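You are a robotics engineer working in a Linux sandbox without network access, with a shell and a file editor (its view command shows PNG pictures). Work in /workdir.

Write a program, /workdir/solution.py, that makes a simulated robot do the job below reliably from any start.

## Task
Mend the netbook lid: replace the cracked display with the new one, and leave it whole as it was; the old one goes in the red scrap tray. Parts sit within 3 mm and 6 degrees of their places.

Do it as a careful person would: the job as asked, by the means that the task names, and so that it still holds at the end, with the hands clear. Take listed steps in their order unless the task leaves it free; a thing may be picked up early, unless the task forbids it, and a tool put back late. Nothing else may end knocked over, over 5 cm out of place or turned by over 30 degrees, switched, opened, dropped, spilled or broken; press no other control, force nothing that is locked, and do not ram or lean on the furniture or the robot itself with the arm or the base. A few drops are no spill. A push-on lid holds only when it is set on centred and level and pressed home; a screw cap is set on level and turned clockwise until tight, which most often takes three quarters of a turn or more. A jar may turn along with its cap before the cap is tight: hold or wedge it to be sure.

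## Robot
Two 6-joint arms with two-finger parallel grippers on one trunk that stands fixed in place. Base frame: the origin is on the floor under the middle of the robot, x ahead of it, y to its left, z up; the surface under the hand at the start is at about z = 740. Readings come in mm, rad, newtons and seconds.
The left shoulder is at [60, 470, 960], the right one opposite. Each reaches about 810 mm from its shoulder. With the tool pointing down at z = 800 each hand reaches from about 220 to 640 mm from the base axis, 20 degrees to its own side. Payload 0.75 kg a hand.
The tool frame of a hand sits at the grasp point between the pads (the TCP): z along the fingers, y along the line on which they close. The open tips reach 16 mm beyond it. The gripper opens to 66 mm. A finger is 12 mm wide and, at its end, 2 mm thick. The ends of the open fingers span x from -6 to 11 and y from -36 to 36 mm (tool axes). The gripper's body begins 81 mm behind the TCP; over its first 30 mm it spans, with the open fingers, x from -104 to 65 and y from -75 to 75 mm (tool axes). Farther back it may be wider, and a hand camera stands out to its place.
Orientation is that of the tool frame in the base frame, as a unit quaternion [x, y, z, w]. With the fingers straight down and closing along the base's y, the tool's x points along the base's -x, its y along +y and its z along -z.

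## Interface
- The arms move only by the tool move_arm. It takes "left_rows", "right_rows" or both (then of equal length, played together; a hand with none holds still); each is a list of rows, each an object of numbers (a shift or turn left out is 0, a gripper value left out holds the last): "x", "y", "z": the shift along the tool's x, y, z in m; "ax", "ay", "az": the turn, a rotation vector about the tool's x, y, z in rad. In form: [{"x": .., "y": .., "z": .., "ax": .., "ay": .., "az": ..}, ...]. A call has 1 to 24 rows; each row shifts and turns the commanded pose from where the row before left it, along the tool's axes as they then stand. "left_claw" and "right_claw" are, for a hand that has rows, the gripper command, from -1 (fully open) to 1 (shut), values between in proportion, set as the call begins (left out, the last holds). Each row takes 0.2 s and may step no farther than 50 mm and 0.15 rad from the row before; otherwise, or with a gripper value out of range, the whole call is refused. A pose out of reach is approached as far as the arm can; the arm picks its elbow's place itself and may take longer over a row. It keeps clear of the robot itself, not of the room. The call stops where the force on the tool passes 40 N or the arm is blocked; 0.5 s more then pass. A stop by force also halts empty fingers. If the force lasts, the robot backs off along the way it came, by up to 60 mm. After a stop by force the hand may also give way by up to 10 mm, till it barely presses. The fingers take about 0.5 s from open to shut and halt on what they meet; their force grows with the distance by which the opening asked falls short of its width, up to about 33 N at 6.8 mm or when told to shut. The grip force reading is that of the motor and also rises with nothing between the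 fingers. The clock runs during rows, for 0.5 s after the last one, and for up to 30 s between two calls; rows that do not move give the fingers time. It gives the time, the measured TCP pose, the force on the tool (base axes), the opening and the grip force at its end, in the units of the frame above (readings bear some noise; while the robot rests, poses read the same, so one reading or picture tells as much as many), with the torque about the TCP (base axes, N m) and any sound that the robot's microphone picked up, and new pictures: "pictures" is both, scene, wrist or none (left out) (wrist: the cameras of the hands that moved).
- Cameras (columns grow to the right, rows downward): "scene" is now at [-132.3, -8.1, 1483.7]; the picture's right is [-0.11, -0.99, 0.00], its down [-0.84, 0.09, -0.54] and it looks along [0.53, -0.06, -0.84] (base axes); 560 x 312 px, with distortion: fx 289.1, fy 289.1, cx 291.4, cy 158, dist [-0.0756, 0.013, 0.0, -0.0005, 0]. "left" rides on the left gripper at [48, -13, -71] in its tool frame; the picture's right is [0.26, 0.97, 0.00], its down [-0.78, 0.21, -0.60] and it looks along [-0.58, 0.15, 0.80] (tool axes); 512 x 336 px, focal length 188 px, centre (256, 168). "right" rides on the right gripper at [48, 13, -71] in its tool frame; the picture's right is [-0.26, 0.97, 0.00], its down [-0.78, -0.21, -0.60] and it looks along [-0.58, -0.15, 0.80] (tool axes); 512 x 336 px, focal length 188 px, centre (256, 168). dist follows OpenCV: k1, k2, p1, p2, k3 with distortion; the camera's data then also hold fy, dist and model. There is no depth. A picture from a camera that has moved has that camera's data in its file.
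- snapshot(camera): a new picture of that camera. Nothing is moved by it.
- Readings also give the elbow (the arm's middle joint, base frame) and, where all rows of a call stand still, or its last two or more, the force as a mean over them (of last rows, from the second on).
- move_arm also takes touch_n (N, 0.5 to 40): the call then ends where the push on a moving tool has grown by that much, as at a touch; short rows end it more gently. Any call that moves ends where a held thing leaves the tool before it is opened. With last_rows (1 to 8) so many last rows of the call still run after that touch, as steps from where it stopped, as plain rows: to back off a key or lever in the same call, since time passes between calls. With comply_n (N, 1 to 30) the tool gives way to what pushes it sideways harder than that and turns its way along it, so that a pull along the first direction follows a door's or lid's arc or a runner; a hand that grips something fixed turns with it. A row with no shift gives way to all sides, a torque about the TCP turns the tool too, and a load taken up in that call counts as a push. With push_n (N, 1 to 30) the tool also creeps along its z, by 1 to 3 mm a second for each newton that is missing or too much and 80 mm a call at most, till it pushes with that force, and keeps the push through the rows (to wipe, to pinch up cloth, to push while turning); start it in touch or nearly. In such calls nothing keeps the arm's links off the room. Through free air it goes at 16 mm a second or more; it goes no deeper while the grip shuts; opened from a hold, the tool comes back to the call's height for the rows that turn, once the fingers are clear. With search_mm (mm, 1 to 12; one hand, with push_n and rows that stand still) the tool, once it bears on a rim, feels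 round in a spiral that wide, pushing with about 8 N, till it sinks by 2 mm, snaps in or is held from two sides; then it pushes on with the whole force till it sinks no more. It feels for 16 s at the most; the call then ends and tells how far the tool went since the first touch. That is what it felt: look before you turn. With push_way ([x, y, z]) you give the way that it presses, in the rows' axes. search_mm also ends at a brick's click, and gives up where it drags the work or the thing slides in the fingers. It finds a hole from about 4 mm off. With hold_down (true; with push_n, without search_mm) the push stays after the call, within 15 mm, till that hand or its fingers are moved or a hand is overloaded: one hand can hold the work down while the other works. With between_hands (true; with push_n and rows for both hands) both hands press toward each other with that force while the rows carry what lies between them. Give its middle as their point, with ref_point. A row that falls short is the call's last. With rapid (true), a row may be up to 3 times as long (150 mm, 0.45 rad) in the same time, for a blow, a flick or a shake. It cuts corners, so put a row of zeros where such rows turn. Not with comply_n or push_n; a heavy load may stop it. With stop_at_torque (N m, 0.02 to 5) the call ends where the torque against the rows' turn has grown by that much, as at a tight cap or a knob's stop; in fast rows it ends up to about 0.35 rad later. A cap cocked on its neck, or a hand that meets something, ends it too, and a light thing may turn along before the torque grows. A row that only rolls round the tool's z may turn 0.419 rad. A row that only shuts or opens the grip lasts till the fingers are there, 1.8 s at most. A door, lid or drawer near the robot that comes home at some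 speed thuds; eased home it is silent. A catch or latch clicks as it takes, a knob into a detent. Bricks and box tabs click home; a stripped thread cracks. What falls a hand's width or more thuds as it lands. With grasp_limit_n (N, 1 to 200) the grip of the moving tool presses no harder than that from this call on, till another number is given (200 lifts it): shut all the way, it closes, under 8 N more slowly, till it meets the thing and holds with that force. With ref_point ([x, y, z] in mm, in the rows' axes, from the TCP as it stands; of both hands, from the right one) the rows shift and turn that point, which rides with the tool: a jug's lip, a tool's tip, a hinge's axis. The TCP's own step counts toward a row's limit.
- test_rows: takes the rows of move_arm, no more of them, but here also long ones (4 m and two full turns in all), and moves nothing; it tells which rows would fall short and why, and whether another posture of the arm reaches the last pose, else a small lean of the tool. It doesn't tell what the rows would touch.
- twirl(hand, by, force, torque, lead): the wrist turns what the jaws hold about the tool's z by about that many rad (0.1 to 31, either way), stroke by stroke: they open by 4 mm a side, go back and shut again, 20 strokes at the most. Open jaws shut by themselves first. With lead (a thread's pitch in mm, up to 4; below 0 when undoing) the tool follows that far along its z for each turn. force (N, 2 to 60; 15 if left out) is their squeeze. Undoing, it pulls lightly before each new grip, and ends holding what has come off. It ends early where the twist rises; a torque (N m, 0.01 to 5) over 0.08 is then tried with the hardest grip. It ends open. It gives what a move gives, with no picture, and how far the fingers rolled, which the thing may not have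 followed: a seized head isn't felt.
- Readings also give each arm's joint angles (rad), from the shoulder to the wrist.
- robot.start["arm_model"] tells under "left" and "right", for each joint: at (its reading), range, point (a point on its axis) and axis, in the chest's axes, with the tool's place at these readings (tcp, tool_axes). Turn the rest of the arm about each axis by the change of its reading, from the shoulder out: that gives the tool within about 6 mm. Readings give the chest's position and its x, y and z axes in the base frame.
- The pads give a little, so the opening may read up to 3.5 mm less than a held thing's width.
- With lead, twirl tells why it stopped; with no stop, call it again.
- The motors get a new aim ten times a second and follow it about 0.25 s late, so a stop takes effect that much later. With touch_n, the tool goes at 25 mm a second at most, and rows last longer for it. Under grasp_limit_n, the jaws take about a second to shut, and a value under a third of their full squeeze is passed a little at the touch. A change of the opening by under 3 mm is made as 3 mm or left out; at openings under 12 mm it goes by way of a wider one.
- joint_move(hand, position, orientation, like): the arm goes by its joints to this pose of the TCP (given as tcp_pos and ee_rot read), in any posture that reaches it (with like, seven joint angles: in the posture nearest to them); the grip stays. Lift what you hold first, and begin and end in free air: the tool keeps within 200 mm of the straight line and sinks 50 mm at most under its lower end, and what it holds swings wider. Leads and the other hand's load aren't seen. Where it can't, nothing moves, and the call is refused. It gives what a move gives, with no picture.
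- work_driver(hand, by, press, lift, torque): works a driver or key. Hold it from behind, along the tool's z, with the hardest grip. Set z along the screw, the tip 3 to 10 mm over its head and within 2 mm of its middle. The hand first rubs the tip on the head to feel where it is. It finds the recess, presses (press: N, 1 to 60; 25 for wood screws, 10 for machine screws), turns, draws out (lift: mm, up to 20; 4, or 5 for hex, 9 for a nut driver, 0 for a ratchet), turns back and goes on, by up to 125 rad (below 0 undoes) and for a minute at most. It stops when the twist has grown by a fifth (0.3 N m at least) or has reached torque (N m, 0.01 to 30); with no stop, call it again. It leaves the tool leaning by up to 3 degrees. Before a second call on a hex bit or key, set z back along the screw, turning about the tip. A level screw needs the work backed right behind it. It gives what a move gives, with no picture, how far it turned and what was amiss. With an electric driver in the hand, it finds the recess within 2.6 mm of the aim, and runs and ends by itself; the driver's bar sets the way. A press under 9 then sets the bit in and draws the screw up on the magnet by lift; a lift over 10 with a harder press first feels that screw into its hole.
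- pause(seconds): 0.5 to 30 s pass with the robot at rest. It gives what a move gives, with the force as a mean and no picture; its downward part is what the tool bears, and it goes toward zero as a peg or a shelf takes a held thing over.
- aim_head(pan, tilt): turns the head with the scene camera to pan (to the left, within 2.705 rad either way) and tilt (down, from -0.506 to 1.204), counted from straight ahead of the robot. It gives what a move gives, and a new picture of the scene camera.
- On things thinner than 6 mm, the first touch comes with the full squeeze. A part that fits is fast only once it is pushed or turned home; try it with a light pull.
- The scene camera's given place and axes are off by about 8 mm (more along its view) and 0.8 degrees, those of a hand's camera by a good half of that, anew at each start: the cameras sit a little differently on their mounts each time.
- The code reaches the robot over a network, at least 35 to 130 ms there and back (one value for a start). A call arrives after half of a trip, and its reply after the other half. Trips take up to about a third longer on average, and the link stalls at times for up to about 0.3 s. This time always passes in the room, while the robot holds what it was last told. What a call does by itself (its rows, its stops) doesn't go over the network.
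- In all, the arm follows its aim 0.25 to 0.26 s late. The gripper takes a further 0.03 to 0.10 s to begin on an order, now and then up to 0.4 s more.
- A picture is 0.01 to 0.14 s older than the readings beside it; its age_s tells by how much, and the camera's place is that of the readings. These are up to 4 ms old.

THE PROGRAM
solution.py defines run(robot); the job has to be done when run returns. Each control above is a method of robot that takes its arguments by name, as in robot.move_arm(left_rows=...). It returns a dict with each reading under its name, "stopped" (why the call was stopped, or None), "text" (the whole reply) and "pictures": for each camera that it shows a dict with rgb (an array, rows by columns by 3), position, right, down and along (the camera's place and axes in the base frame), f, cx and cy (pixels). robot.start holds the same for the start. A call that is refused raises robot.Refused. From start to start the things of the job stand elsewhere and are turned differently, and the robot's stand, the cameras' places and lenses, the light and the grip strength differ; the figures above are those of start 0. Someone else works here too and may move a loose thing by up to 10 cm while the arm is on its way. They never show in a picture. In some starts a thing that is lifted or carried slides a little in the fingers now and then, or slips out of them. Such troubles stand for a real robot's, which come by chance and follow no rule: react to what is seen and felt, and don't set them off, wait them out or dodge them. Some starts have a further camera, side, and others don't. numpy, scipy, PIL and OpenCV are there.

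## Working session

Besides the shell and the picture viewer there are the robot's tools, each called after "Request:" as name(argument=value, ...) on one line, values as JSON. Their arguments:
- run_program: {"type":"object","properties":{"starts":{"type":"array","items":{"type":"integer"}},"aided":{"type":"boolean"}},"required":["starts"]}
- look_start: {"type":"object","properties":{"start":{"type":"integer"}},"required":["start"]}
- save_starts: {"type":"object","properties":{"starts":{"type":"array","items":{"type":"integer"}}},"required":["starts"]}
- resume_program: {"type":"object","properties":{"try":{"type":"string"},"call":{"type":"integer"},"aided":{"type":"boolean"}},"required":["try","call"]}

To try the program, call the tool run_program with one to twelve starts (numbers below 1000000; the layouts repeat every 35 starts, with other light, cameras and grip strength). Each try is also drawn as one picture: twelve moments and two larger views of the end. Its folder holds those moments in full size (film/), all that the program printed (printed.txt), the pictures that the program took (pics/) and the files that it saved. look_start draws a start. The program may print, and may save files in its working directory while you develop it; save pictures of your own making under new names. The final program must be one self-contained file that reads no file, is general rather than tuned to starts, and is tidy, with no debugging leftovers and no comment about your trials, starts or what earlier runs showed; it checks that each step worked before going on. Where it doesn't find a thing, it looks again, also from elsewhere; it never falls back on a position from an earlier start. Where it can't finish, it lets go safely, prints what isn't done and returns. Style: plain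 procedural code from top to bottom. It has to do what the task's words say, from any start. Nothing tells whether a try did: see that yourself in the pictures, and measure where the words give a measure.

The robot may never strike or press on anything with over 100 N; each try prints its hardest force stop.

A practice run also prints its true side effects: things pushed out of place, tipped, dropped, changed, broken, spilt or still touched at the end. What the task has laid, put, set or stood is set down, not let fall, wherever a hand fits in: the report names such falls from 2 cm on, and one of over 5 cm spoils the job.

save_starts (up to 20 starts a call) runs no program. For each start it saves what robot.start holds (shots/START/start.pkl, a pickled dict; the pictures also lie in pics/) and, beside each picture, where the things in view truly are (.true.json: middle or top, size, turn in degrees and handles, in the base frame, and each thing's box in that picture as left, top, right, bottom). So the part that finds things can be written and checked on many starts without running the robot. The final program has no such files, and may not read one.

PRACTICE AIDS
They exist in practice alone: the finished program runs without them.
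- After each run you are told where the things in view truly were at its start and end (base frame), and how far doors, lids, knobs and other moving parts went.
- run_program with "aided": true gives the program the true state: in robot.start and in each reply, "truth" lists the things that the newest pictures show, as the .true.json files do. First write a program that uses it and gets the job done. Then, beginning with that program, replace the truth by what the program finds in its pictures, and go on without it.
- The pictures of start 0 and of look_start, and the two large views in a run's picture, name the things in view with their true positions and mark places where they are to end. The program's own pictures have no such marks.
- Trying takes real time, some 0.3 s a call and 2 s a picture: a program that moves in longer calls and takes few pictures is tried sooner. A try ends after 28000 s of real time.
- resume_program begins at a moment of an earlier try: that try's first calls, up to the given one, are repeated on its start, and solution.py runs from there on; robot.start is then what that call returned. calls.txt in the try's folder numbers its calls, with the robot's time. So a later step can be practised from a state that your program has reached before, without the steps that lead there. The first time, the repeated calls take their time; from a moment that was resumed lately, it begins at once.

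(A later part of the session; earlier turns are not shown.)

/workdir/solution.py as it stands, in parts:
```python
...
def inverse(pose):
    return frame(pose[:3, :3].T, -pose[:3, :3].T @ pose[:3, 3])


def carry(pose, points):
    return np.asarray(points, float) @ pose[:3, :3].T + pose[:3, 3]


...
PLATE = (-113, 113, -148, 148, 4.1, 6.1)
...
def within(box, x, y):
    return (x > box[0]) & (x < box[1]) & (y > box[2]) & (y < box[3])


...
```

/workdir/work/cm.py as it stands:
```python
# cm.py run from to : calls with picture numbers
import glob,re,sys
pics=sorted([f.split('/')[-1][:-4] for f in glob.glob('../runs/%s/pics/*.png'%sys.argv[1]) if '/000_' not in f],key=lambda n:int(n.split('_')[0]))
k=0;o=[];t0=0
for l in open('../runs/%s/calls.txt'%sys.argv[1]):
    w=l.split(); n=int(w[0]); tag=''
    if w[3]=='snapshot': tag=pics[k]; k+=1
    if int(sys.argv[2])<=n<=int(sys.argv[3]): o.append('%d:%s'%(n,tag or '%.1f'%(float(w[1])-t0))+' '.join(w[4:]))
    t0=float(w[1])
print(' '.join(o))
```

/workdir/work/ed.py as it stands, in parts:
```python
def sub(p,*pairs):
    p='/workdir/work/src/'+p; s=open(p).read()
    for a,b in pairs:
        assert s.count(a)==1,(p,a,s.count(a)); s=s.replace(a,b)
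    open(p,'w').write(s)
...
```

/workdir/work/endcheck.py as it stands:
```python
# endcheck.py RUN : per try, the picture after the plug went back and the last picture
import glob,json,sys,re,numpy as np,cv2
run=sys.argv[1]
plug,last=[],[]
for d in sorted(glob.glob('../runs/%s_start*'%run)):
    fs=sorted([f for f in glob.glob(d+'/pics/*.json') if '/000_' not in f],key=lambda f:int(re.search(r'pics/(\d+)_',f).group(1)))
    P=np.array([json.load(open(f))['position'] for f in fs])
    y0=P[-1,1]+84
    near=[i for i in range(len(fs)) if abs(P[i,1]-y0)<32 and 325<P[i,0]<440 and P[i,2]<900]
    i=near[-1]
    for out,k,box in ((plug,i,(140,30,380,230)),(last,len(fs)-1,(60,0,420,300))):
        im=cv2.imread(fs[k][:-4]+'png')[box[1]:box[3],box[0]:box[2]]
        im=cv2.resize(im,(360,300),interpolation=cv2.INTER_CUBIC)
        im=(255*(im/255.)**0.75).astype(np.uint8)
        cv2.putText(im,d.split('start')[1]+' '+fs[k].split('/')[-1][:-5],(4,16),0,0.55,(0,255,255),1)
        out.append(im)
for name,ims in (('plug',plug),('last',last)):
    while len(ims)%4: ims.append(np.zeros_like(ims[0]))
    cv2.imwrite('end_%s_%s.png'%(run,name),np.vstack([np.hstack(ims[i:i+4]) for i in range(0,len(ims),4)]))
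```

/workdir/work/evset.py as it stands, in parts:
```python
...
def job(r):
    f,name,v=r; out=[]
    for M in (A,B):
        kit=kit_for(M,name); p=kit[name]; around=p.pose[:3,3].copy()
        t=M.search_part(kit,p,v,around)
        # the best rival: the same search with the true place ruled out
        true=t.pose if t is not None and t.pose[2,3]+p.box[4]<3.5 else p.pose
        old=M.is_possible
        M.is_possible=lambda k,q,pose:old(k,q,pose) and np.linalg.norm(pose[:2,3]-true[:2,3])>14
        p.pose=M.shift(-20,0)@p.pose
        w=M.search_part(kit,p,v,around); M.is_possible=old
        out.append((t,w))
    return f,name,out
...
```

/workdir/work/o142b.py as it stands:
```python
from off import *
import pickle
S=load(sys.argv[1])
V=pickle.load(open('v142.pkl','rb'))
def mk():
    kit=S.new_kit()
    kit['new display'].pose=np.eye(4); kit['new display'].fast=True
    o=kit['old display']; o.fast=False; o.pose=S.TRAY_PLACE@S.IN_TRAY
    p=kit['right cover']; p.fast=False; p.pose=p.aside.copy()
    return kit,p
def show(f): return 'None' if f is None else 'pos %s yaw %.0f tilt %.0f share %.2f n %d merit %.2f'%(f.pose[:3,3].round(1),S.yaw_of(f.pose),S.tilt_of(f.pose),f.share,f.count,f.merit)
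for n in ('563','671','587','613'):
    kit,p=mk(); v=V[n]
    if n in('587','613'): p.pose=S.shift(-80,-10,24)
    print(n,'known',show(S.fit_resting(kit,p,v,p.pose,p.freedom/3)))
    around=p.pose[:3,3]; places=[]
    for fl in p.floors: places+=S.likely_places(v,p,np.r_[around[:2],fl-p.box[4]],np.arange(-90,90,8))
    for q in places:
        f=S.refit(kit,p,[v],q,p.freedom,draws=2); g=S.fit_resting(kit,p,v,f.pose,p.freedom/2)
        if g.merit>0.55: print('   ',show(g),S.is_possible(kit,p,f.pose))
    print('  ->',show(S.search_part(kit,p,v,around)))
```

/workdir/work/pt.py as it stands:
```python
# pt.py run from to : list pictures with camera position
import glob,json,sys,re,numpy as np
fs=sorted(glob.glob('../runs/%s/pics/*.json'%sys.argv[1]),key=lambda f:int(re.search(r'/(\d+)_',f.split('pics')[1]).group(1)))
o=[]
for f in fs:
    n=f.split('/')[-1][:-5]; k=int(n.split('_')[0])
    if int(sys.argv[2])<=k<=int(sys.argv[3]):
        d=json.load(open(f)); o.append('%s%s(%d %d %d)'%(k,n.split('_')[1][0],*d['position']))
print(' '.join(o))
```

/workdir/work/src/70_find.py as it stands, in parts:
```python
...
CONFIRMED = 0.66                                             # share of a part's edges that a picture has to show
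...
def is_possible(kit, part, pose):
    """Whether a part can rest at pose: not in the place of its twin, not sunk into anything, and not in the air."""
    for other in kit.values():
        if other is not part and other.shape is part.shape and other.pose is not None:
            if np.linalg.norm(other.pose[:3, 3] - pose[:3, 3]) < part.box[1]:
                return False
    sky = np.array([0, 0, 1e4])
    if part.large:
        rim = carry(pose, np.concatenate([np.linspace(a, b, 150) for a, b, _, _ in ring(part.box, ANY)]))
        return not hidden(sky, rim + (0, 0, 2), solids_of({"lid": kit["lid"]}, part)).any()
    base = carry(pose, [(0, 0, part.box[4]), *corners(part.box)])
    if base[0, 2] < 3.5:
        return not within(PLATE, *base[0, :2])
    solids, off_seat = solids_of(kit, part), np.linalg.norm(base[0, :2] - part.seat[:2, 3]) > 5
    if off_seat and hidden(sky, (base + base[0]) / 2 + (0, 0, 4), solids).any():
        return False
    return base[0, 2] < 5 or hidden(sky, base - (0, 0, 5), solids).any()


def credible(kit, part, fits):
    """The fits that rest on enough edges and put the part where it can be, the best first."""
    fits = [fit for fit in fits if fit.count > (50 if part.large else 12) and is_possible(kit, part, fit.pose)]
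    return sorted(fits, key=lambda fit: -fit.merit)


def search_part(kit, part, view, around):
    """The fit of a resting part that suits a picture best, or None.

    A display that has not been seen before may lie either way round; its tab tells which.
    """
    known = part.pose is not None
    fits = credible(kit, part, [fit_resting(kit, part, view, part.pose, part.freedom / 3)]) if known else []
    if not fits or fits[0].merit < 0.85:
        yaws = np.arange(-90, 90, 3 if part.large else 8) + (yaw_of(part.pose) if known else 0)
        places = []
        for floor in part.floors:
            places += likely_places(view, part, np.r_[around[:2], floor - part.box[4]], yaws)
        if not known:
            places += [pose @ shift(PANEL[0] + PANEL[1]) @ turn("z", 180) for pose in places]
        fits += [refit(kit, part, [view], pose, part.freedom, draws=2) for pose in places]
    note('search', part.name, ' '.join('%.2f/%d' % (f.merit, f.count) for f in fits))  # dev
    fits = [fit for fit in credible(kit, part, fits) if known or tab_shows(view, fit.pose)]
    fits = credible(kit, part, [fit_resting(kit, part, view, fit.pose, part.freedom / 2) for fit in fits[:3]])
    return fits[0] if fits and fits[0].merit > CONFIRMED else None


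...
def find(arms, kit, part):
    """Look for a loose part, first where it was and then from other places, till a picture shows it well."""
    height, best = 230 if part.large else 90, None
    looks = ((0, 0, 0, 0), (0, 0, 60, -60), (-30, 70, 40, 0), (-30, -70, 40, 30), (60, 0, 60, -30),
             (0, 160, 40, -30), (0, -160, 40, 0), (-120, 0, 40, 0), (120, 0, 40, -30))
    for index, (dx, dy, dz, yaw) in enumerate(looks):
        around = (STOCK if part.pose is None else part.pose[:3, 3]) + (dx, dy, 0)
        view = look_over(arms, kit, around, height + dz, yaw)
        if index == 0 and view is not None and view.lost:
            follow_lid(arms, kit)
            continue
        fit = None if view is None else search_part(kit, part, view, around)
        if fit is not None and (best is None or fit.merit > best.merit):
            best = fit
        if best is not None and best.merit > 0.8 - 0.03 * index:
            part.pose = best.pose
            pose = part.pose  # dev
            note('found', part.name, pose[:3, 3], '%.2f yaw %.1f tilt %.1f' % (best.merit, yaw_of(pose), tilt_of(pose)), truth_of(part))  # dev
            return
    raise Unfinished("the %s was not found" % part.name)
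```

```bash
cd /workdir/work; python3 - <<'EOF'
from ed import *
sub('70_find.py',
('''        return not within(PLATE, *base[0, :2])
''','''        return not any(within(kit[name].box, *carry(inverse(kit[name].pose), base[0])[:2]) for name in ("lid", "tray"))
'''),
('''def credible(kit, part, fits):
''','''def worth(fit):
    """A fit's merit, counted down where it rests on so few edges that clutter could supply them."""
    return fit.merit - 0.02 * max(0, 22 - fit.count)


def credible(kit, part, fits):
'''),
('''    return sorted(fits, key=lambda fit: -fit.merit)
''','''    return sorted(fits, key=worth, reverse=True)
'''),
('''    if not fits or fits[0].merit < 0.85:
''','''    if not fits or worth(fits[0]) < 0.85:
'''),
('''    return fits[0] if fits and fits[0].merit > CONFIRMED else None
''','''    return fits[0] if fits and worth(fits[0]) > CONFIRMED else None
'''),
('''(best is None or fit.merit > best.merit):
            best = fit
        if best is not None and best.merit > 0.8 - 0.03 * index:''','''(best is None or worth(fit) > worth(best)):
            best = fit
        if best is not None and worth(best) > 0.8 - 0.03 * index:'''))
EOF
python3 final.py; cp ../solution.py solution_v5.py; diff solution_v4.py solution_v5.py; python3 o142b.py solution_v5.py | grep -e '->'; sed -i 's/for M in (A,B):/for M in (B,):/; s/out.append((t,w))/out+=[(t,w)]*2/' evset.py; time python3 evset.py solution_v5.py | sed 's/| old[^|]*//'
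```

```text
1584 lines
unused ['run']
undefined set()
unused local board_shape {'eye'}
unused local display_sketch {'eye'}
unused local display_shape {'eye'}
1018c1018
<     """Whether a part can rest at pose: not in the place of its twin, not sunk into the lid, and not in the air."""
---
>     """Whether a part can rest at pose: not in the place of its twin, not sunk into anything, and not in the air."""
1029,1030c1029,1044
<         return not within(PLATE, *base[0, :2])
<     return base[0, 2] < 5 or hidden(sky, base - (0, 0, 5), solids_of(kit, part)).any()
---
>         return not any(within(kit[name].box, *carry(inverse(kit[name].pose), base[0])[:2]) for name in ("lid", "tray"))
>     solids, off_seat = solids_of(kit, part), np.linalg.norm(base[0, :2] - part.seat[:2, 3]) > 5
>     if off_seat and hidden(sky, (base + base[0]) / 2 + (0, 0, 4), solids).any():
>         return False
>     return base[0, 2] < 5 or hidden(sky, base - (0, 0, 5), solids).any()
> 
> 
> def worth(fit):
>     """A fit's merit, counted down where it rests on so few edges that clutter could supply them."""
>     return fit.merit - 0.02 * max(0, 22 - fit.count)
> 
> 
> def credible(kit, part, fits):
>     """The fits that rest on enough edges and put the part where it can be, the best first."""
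>     fits = [fit for fit in fits if fit.count > (50 if part.large else 12) and is_possible(kit, part, fit.pose)]
>     return sorted(fits, key=worth, reverse=True)
1039,1040c1053,1054
<     fits = [fit_resting(kit, part, view, part.pose, part.freedom / 3)] if known else []
<     if not fits or fits[0].merit < 0.85:
---
>     fits = credible(kit, part, [fit_resting(kit, part, view, part.pose, part.freedom / 3)]) if known else []
>     if not fits or worth(fits[0]) < 0.85:
1048,1052c1062,1064
<     fits = [fit for fit in fits if fit.count > (50 if part.large else 12) and is_possible(kit, part, fit.pose)]
<     fits.sort(key=lambda fit: -fit.merit)
<     fits = [fit for fit in fits if known or tab_shows(view, fit.pose)]
<     fits = [fit_resting(kit, part, view, fit.pose, part.freedom / 2) for fit in fits[:3]]
<     return max((fit for fit in fits if fit.merit > CONFIRMED), key=lambda fit: fit.merit, default=None)
---
>     fits = [fit for fit in credible(kit, part, fits) if known or tab_shows(view, fit.pose)]
>     fits = credible(kit, part, [fit_resting(kit, part, view, fit.pose, part.freedom / 2) for fit in fits[:3]])
>     return fits[0] if fits and worth(fits[0]) > CONFIRMED else None
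1132c1144
<         if fit is not None and (best is None or fit.merit > best.merit):
---
>         if fit is not None and (best is None or worth(fit) > worth(best)):
1134c1146
<         if best is not None and best.merit > 0.8 - 0.03 * index:
---
>         if best is not None and worth(best) > 0.8 - 0.03 * index:
  -> pos [-161.4  -81.5   17. ] yaw 0 tilt 0 share 0.87 n 27 merit 0.87
  -> pos [-160.9  -80.9   17. ] yaw 0 tilt 0 share 0.97 n 29 merit 0.97
  -> None
  -> pos [-110.2 -118.3   24.9] yaw 1 tilt 1 share 0.67 n 33 merit 0.67
042_start133 right cover | new - -
042_start135 plug | new 0.84/26@[-158    1   10] 0.80/16@[-78   2  19]
042_start142 left cover | new 0.80/24@[-162   81   17] -
old 66 rivals [0.8]
new 66 rivals [0.8]
real	3m7.265s
user	5m12.764s
sys	0m26.373s
```

Request:
run_program(starts=[142,145,146,147,148,149,150,151,152,153,154,155], aided=false)

```text
start 142: the program ran to its end; ended at 698 s after 462 calls; force stops 0; side effects: none; picture: runs/043_start142/film.png
truly, at the start (base frame, mm): new display middle [415.0, -220.0, 757.0], turned 178.0 degrees; black bezel middle [493.0, 100.0, 764.0], turned -90.0 degrees; grey hinge cover middle [396.0, 192.0, 764.0], turned -90.0 degrees; grey hinge cover middle [396.0, 8.0, 764.0], turned -90.0 degrees; cracked display middle [497.0, 100.0, 760.0], turned -90.0 degrees; lid scrap top [386.0, 400.0, 749.0], turned -90.0 degrees; red scrap tray middle [386.0, 400.0, 756.0], turned -90.0 degrees; blue kit board middle [458.0, 100.0, 746.0], turned -90.0 degrees; netbook lid middle [493.0, 100.0, 757.0], turned -90.0 degrees
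truly, at the end (base frame, mm): new display middle [497.0, 100.0, 760.0], turned -90.0 degrees; black bezel middle [493.0, 100.0, 764.0], turned -90.0 degrees; grey hinge cover middle [396.0, 192.0, 764.0], turned -90.0 degrees; grey hinge cover middle [396.0, 8.0, 764.0], turned -90.0 degrees; cracked display middle [388.0, 402.0, 755.0], turned -90.0 degrees; lid scrap top [386.0, 402.0, 749.0], turned -90.0 degrees; red scrap tray middle [386.0, 402.0, 756.0], turned -90.0 degrees; blue kit board middle [458.0, 100.0, 746.0], turned -90.0 degrees; netbook lid middle [493.0, 100.0, 757.0], turned -90.0 degrees
The new display is in, and the lid is whole again.

start 145: the program ran to its end; ended at 737 s after 475 calls; force stops 0; side effects: none; picture: runs/043_start145/film.png
truly, at the start (base frame, mm): new display middle [415.0, -338.0, 759.0], turned 125.0 degrees; black bezel middle [493.0, 0.0, 764.0], turned -90.0 degrees; grey hinge cover middle [396.0, 92.0, 764.0], turned -90.0 degrees; grey hinge cover middle [396.0, -92.0, 764.0], turned -90.0 degrees; cracked display middle [497.0, 0.0, 760.0], turned -90.0 degrees; lid scrap top [386.0, 300.0, 749.0], turned -90.0 degrees; blue kit board middle [458.0, 0.0, 746.0], turned -90.0 degrees; netbook lid middle [493.0, 0.0, 757.0], turned -90.0 degrees; red scrap tray middle [386.0, 300.0, 756.0], turned -90.0 degrees; lid leaflet middle [750.0, -3.0, 873.0], turned -90.0 degrees
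truly, at the end (base frame, mm): new display middle [497.0, 0.0, 760.0], turned -90.0 degrees; black bezel middle [493.0, 0.0, 764.0], turned -90.0 degrees; grey hinge cover middle [396.0, 92.0, 764.0], turned -90.0 degrees; grey hinge cover middle [396.0, -92.0, 764.0], turned -90.0 degrees; cracked display middle [388.0, 302.0, 755.0], turned -90.0 degrees; lid scrap top [386.0, 302.0, 749.0], turned -90.0 degrees; red scrap tray middle [386.0, 302.0, 756.0], turned -90.0 degrees; yellow cloth middle [746.0, 397.0, 763.0], its own corners [[767.0, 285.0, 745.0], [777.0, 400.0, 745.0], [667.0, 472.0, 745.0], [801.0, 364.0, 745.0]], 21% lying open; grey tray middle [738.0, 375.0, 760.0], turned -90.0 degrees
The new display is in, and the lid is whole again.

start 146: the program ran to its end; ended at 568 s after 386 calls; force stops 0; side effects: none; picture: runs/043_start146/film.png
truly, at the start (base frame, mm): new display middle [444.0, -254.0, 758.0], turned 178.0 degrees; black bezel middle [493.0, 0.0, 764.0], turned -90.0 degrees; grey hinge cover middle [396.0, 92.0, 764.0], turned -90.0 degrees; grey hinge cover middle [396.0, -92.0, 764.0], turned -90.0 degrees; cracked display middle [497.0, 0.0, 760.0], turned -90.0 degrees; lid scrap top [386.0, 300.0, 749.0], turned -90.0 degrees; blue kit board middle [458.0, 0.0, 746.0], turned -90.0 degrees; netbook lid middle [493.0, 0.0, 757.0], turned -90.0 degrees; red scrap tray middle [386.0, 300.0, 756.0], turned -90.0 degrees
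truly, at the end (base frame, mm): new display middle [497.0, 1.0, 760.0], turned -90.0 degrees; black bezel middle [493.0, 0.0, 764.0], turned -90.0 degrees; grey hinge cover middle [396.0, 92.0, 764.0], turned -90.0 degrees; grey hinge cover middle [396.0, -92.0, 764.0], turned -90.0 degrees; cracked display middle [384.0, 300.0, 755.0], turned -90.0 degrees; lid scrap top [386.0, 301.0, 749.0], turned -90.0 degrees; red scrap tray middle [386.0, 301.0, 756.0], turned -90.0 degrees
The new display is in, and the lid is whole again.

start 147: the program ran to its end; ended at 605 s after 386 calls; force stops 0; side effects: none; picture: runs/043_start147/film.png
truly, at the start (base frame, mm): new display middle [422.0, -369.0, 759.0], turned -152.0 degrees; black bezel middle [493.0, -50.0, 764.0], turned -90.0 degrees; grey hinge cover middle [396.0, 42.0, 764.0], turned -90.0 degrees; grey hinge cover middle [396.0, -142.0, 764.0], turned -90.0 degrees; cracked display middle [497.0, -50.0, 760.0], turned -90.0 degrees; lid scrap top [386.0, 250.0, 749.0], turned -90.0 degrees; red scrap tray middle [386.0, 250.0, 756.0], turned -90.0 degrees; blue kit board middle [458.0, -50.0, 746.0], turned -90.0 degrees; netbook lid middle [493.0, -50.0, 757.0], turned -90.0 degrees
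truly, at the end (base frame, mm): new display middle [497.0, -50.0, 760.0], turned -90.0 degrees; black bezel middle [493.0, -50.0, 764.0], turned -90.0 degrees; grey hinge cover middle [396.0, 42.0, 764.0], turned -90.0 degrees; grey hinge cover middle [396.0, -142.0, 764.0], turned -90.0 degrees; cracked display middle [389.0, 251.0, 755.0], turned -90.0 degrees; lid scrap top [386.0, 252.0, 749.0], turned -90.0 degrees; red scrap tray middle [386.0, 252.0, 756.0], turned -90.0 degrees; blue kit board middle [458.0, -50.0, 746.0], turned -90.0 degrees
The new display is in, and the lid is whole again.

start 148: the program ran to its end; ended at 617 s after 395 calls; force stops 0; side effects: none; picture: runs/043_start148/film.png
truly, at the start (base frame, mm): new display middle [424.0, -319.0, 759.0], turned -88.0 degrees; black bezel middle [493.0, 0.0, 764.0], turned -90.0 degrees; grey hinge cover middle [396.0, 92.0, 764.0], turned -90.0 degrees; grey hinge cover middle [396.0, -92.0, 764.0], turned -90.0 degrees; cracked display middle [497.0, 0.0, 760.0], turned -90.0 degrees; lid scrap top [386.0, 300.0, 749.0], turned -90.0 degrees; blue kit board middle [458.0, 0.0, 746.0], turned -90.0 degrees; netbook lid middle [493.0, 0.0, 757.0], turned -90.0 degrees; red scrap tray middle [386.0, 300.0, 756.0], turned -90.0 degrees; lid leaflet middle [744.0, -13.0, 873.0], turned -88.0 degrees
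truly, at the end (base frame, mm): new display middle [497.0, 0.0, 760.0], turned -90.0 degrees; black bezel middle [493.0, 0.0, 764.0], turned -90.0 degrees; grey hinge cover middle [396.0, 92.0, 764.0], turned -90.0 degrees; grey hinge cover middle [396.0, -92.0, 764.0], turned -91.0 degrees; cracked display middle [384.0, 300.0, 755.0], turned -90.0 degrees; lid scrap top [386.0, 301.0, 749.0], turned -90.0 degrees; red scrap tray middle [386.0, 301.0, 756.0], turned -90.0 degrees
The new display is in, and the lid is whole again.

start 149: the program ran to its end; ended at 568 s after 398 calls; force stops 0; side effects: none; picture: runs/043_start149/film.png
truly, at the start (base frame, mm): new display middle [439.0, -439.0, 759.0], turned 138.0 degrees; black bezel middle [493.0, -100.0, 764.0], turned -90.0 degrees; grey hinge cover middle [396.0, -8.0, 764.0], turned -90.0 degrees; grey hinge cover middle [396.0, -192.0, 764.0], turned -90.0 degrees; cracked display middle [497.0, -100.0, 760.0], turned -90.0 degrees; lid scrap top [386.0, 200.0, 749.0], turned -90.0 degrees; red scrap tray middle [386.0, 200.0, 756.0], turned -90.0 degrees; blue kit board middle [458.0, -100.0, 746.0], turned -90.0 degrees; netbook lid middle [493.0, -100.0, 757.0], turned -90.0 degrees
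truly, at the end (base frame, mm): new display middle [497.0, -100.0, 760.0], turned -90.0 degrees; black bezel middle [493.0, -100.0, 764.0], turned -90.0 degrees; grey hinge cover middle [396.0, -8.0, 764.0], turned -90.0 degrees; grey hinge cover middle [396.0, -192.0, 764.0], turned -90.0 degrees; cracked display middle [385.0, 198.0, 755.0], turned -91.0 degrees; lid scrap top [386.0, 201.0, 749.0], turned -90.0 degrees; red scrap tray middle [386.0, 201.0, 756.0], turned -90.0 degrees; blue kit board middle [458.0, -100.0, 746.0], turned -90.0 degrees; netbook lid middle [493.0, -100.0, 757.0], turned -90.0 degrees
The new display is in, and the lid is whole again.

start 150: the program ran to its end; ended at 677 s after 440 calls; force stops 0; side effects: none; picture: runs/043_start150/film.png
truly, at the start (base frame, mm): new display middle [399.0, -214.0, 757.0], turned 178.0 degrees; black bezel middle [493.0, 100.0, 764.0], turned -90.0 degrees; grey hinge cover middle [396.0, 192.0, 764.0], turned -90.0 degrees; grey hinge cover middle [396.0, 8.0, 764.0], turned -90.0 degrees; cracked display middle [497.0, 100.0, 760.0], turned -90.0 degrees; lid scrap top [386.0, 400.0, 749.0], turned -90.0 degrees; blue kit board middle [458.0, 100.0, 746.0], turned -90.0 degrees; netbook lid middle [493.0, 100.0, 757.0], turned -90.0 degrees; red scrap tray middle [386.0, 400.0, 756.0], turned -90.0 degrees
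truly, at the end (base frame, mm): new display middle [498.0, 100.0, 760.0], turned -90.0 degrees; black bezel middle [493.0, 100.0, 764.0], turned -90.0 degrees; grey hinge cover middle [396.0, 192.0, 764.0], turned -90.0 degrees; grey hinge cover middle [396.0, 8.0, 764.0], turned -90.0 degrees; cracked display middle [389.0, 403.0, 755.0], turned -90.0 degrees; lid scrap top [386.0, 402.0, 749.0], turned -90.0 degrees; red scrap tray middle [386.0, 402.0, 756.0], turned -90.0 degrees; blue kit board middle [458.0, 100.0, 746.0], turned -90.0 degrees; netbook lid middle [493.0, 100.0, 757.0], turned -90.0 degrees
The new display is in, and the lid is whole again.

start 151: the program ran to its end; ended at 617 s after 416 calls; force stops 0; side effects: none; picture: runs/043_start151/film.png
truly, at the start (base frame, mm): new display middle [419.0, -304.0, 759.0], turned 132.0 degrees; black bezel middle [493.0, 0.0, 764.0], turned -90.0 degrees; grey hinge cover middle [396.0, 92.0, 764.0], turned -90.0 degrees; grey hinge cover middle [396.0, -92.0, 764.0], turned -90.0 degrees; cracked display middle [497.0, 0.0, 760.0], turned -90.0 degrees; lid scrap top [386.0, 300.0, 749.0], turned -90.0 degrees; blue kit board middle [458.0, 0.0, 746.0], turned -90.0 degrees; netbook lid middle [493.0, 0.0, 757.0], turned -90.0 degrees; red scrap tray middle [386.0, 300.0, 756.0], turned -90.0 degrees; lid leaflet middle [744.0, 4.0, 873.0], turned -90.0 degrees
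truly, at the end (base frame, mm): new display middle [497.0, 0.0, 760.0], turned -90.0 degrees; black bezel middle [493.0, 0.0, 764.0], turned -90.0 degrees; grey hinge cover middle [396.0, 92.0, 764.0], turned -89.0 degrees; grey hinge cover middle [396.0, -92.0, 764.0], turned -90.0 degrees; cracked display middle [385.0, 303.0, 755.0], turned -89.0 degrees; lid scrap top [387.0, 303.0, 749.0], turned -90.0 degrees; red scrap tray middle [387.0, 303.0, 756.0], turned -90.0 degrees
The new display is in, and the lid is whole again.

start 152: the program ran to its end; ended at 577 s after 382 calls; force stops 0; side effects: none; picture: runs/043_start152/film.png
truly, at the start (base frame, mm): new display middle [474.0, -310.0, 758.0], turned -112.0 degrees; black bezel middle [493.0, 0.0, 764.0], turned -90.0 degrees; grey hinge cover middle [396.0, 92.0, 764.0], turned -90.0 degrees; grey hinge cover middle [396.0, -92.0, 764.0], turned -90.0 degrees; cracked display middle [497.0, 0.0, 760.0], turned -90.0 degrees; lid scrap top [386.0, 300.0, 749.0], turned -90.0 degrees; red scrap tray middle [386.0, 300.0, 756.0], turned -90.0 degrees; blue kit board middle [458.0, 0.0, 746.0], turned -90.0 degrees; netbook lid middle [493.0, 0.0, 757.0], turned -90.0 degrees
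truly, at the end (base frame, mm): new display middle [497.0, -1.0, 760.0], turned -90.0 degrees; black bezel middle [493.0, 0.0, 764.0], turned -90.0 degrees; grey hinge cover middle [396.0, 92.0, 764.0], turned -91.0 degrees; grey hinge cover middle [396.0, -92.0, 764.0], turned -90.0 degrees; cracked display middle [388.0, 301.0, 755.0], turned -89.0 degrees; lid scrap top [386.0, 302.0, 749.0], turned -90.0 degrees; red scrap tray middle [386.0, 302.0, 756.0], turned -90.0 degrees
The new display is in, and the lid is whole again.

start 153: the program ran to its end; ended at 818 s after 536 calls; force stops 1, the hardest at 40 N; side effects: none; picture: runs/043_start153/film.png
truly, at the start (base frame, mm): new display middle [400.0, -343.0, 759.0], turned 125.0 degrees; black bezel middle [493.0, 0.0, 764.0], turned -90.0 degrees; grey hinge cover middle [396.0, 92.0, 764.0], turned -90.0 degrees; grey hinge cover middle [396.0, -92.0, 764.0], turned -90.0 degrees; cracked display middle [497.0, 0.0, 760.0], turned -90.0 degrees; lid scrap top [386.0, 300.0, 749.0], turned -90.0 degrees; red scrap tray middle [386.0, 300.0, 756.0], turned -90.0 degrees; blue kit board middle [458.0, 0.0, 746.0], turned -90.0 degrees; netbook lid middle [493.0, 0.0, 757.0], turned -90.0 degrees
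truly, at the end (base frame, mm): new display middle [498.0, 0.0, 760.0], turned -90.0 degrees; black bezel middle [493.0, 0.0, 764.0], turned -90.0 degrees; grey hinge cover middle [396.0, 92.0, 764.0], turned -90.0 degrees; grey hinge cover middle [396.0, -92.0, 764.0], turned -90.0 degrees; cracked display middle [389.0, 302.0, 755.0], turned -90.0 degrees; lid scrap top [386.0, 302.0, 749.0], turned -90.0 degrees; red scrap tray middle [386.0, 302.0, 756.0], turned -90.0 degrees
Trying again: the fingers missed the new display
Trying again: the new display has slid in the fingers
Trying again: the left cover is not where it was
The new display is in, and the lid is whole again.

start 154: the program ran to its end; ended at 685 s after 449 calls; force stops 0; side effects: none; picture: runs/043_start154/film.png
truly, at the start (base frame, mm): new display middle [404.0, -356.0, 759.0], turned 92.0 degrees; black bezel middle [493.0, 0.0, 764.0], turned -90.0 degrees; grey hinge cover middle [396.0, 92.0, 764.0], turned -90.0 degrees; grey hinge cover middle [396.0, -92.0, 764.0], turned -90.0 degrees; cracked display middle [497.0, 0.0, 760.0], turned -90.0 degrees; lid scrap top [386.0, 300.0, 749.0], turned -90.0 degrees; red scrap tray middle [386.0, 300.0, 756.0], turned -90.0 degrees; blue kit board middle [458.0, 0.0, 746.0], turned -90.0 degrees; netbook lid middle [493.0, 0.0, 757.0], turned -90.0 degrees
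truly, at the end (base frame, mm): new display middle [496.0, 0.0, 760.0], turned -90.0 degrees; black bezel middle [493.0, 0.0, 764.0], turned -90.0 degrees; grey hinge cover middle [395.0, 92.0, 764.0], turned -89.0 degrees; grey hinge cover middle [396.0, -92.0, 764.0], turned -90.0 degrees; cracked display middle [387.0, 299.0, 755.0], turned -89.0 degrees; lid scrap top [386.0, 301.0, 749.0], turned -90.0 degrees; red scrap tray middle [386.0, 301.0, 756.0], turned -90.0 degrees
Trying again: the new display has slid in the fingers
The new display is in, and the lid is whole again.

start 155: the program ran to its end; ended at 711 s after 471 calls; force stops 0; side effects: none; picture: runs/043_start155/film.png
truly, at the start (base frame, mm): new display middle [423.0, -437.0, 759.0], turned -179.0 degrees; black bezel middle [543.0, -150.0, 764.0], turned -90.0 degrees; grey hinge cover middle [446.0, -58.0, 764.0], turned -90.0 degrees; grey hinge cover middle [446.0, -242.0, 764.0], turned -90.0 degrees; cracked display middle [547.0, -150.0, 760.0], turned -90.0 degrees; lid scrap top [436.0, 150.0, 749.0], turned -90.0 degrees; red scrap tray middle [436.0, 150.0, 756.0], turned -90.0 degrees; blue kit board middle [508.0, -150.0, 746.0], turned -90.0 degrees; netbook lid middle [543.0, -150.0, 757.0], turned -90.0 degrees
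truly, at the end (base frame, mm): new display middle [546.0, -151.0, 760.0], turned -90.0 degrees; black bezel middle [543.0, -150.0, 764.0], turned -90.0 degrees; grey hinge cover middle [446.0, -58.0, 764.0], turned -90.0 degrees; grey hinge cover middle [446.0, -242.0, 764.0], turned -90.0 degrees; cracked display middle [437.0, 152.0, 755.0], turned -89.0 degrees; lid scrap top [436.0, 152.0, 749.0], turned -90.0 degrees; red scrap tray middle [436.0, 152.0, 756.0], turned -90.0 degrees; blue kit board middle [508.0, -150.0, 746.0], turned -90.0 degrees; netbook lid middle [543.0, -150.0, 757.0], turned -90.0 degrees
The new display is in, and the lid is whole again.
```

```bash
cd /workdir/work; python3 endcheck.py 043; python3 pt.py 043_start153 205 400; echo; python3 cm.py 043_start153 190 290; cmp ../solution.py ../runs/043_start153/solution.py && echo "solution.py is the tried one"; grep -n "open(\|truth\|# dev\|pickle\|note(" ../solution.py
```

```text
209l(453 106 872) 212l(417 215 872) 214l(382 316 873) 217l(344 416 872) 218l(344 416 872) 228l(347 410 871) 233r(344 -311 1058) 238r(511 -431 899) 240r(510 -430 862) 247r(512 -430 876) 251r(550 -370 866) 253r(551 -370 867) 273r(330 -328 1066) 277r(324 -261 896) 279r(320 -263 854) 298l(353 49 1083) 301r(331 -330 1059) 305r(330 -259 893) 307r(328 -261 852) 315r(327 -259 884) 318r(279 -339 878) 321r(301 -419 876) 324r(370 -468 876) 347l(354 50 1086) 350r(334 -333 1060) 353r(364 -456 898) 355r(364 -455 860) 361r(363 -454 878) 364r(380 -373 870) 366r(406 -289 871) 368r(428 -201 869) 370r(452 -115 872) 375r(452 -109 864) 376l(444 203 919) 386r(454 -112 847) 387l(445 203 918) 389r(455 -110 847) 390l(445 203 918) 394l(445 203 918) 395r(455 -109 878) 400l(275 -13 917)

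190:1.4 191:1.4 192:0.9 193:1.6 194:2.2 195:228_left 196:1.7 197:2.0 198:1.8 199:233_right 200:19.9 201:0.9 202:1.2 203:238_right 204:2.1 205:240_right 206:1.4 207:1.2 208:1.2 209:1.8 210:1.5 211:3.0 212:247_right 213:2.1 214:2.2 215:251_right 216:1.6 217:253_right 218:1.8 219:2.0 220:1.4 221:1.4 222:1.2 223:1.3 224:1.4 225:1.4 226:1.3 227:1.6 228:1.6 229:1.5 230:2.0 231:0.9 232:1.6 233:2.0 234:1.5 235:5.0 236:273_right 237:5.5 238:1.2 239:277_right 240:2.1 241:279_right 242:1.4 243:1.1 244:1.2 245:1.2 246:1.7 247:1.2 248:1.3 249:0.9 250:1.3 251:1.4 252:0.9 253:2.1 254:2.1 255:1.0 256:2.0 257:5.0 258:3.3 259:298_left 260:4.7 261:1.5 262:301_right 263:5.3 264:1.2 265:305_right 266:2.1 267:307_right 268:1.4 269:1.2 270:1.7 271:1.4 272:1.4 273:1.5 274:3.4 275:315_right 276:2.2 277:2.5 278:318_right 279:2.8 280:321_right 281:1.3 282:2.6 283:324_right 284:1.6 285:1.2 286:1.1 287:1.4 288:1.2 289:1.1 290:1.2
solution.py is the tried one
```

View /workdir/work/end_043_plug.png

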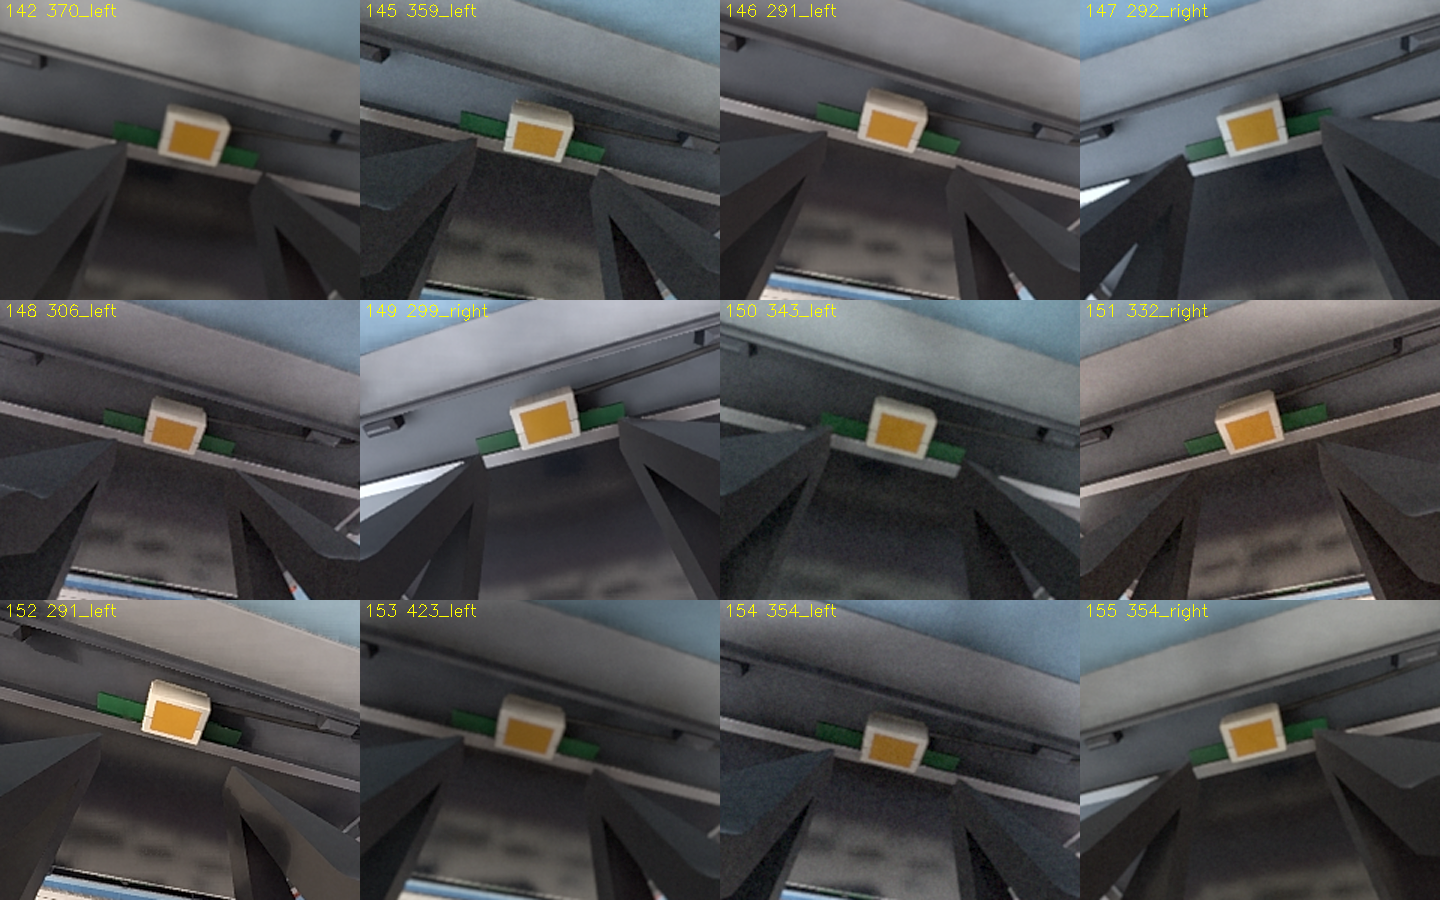

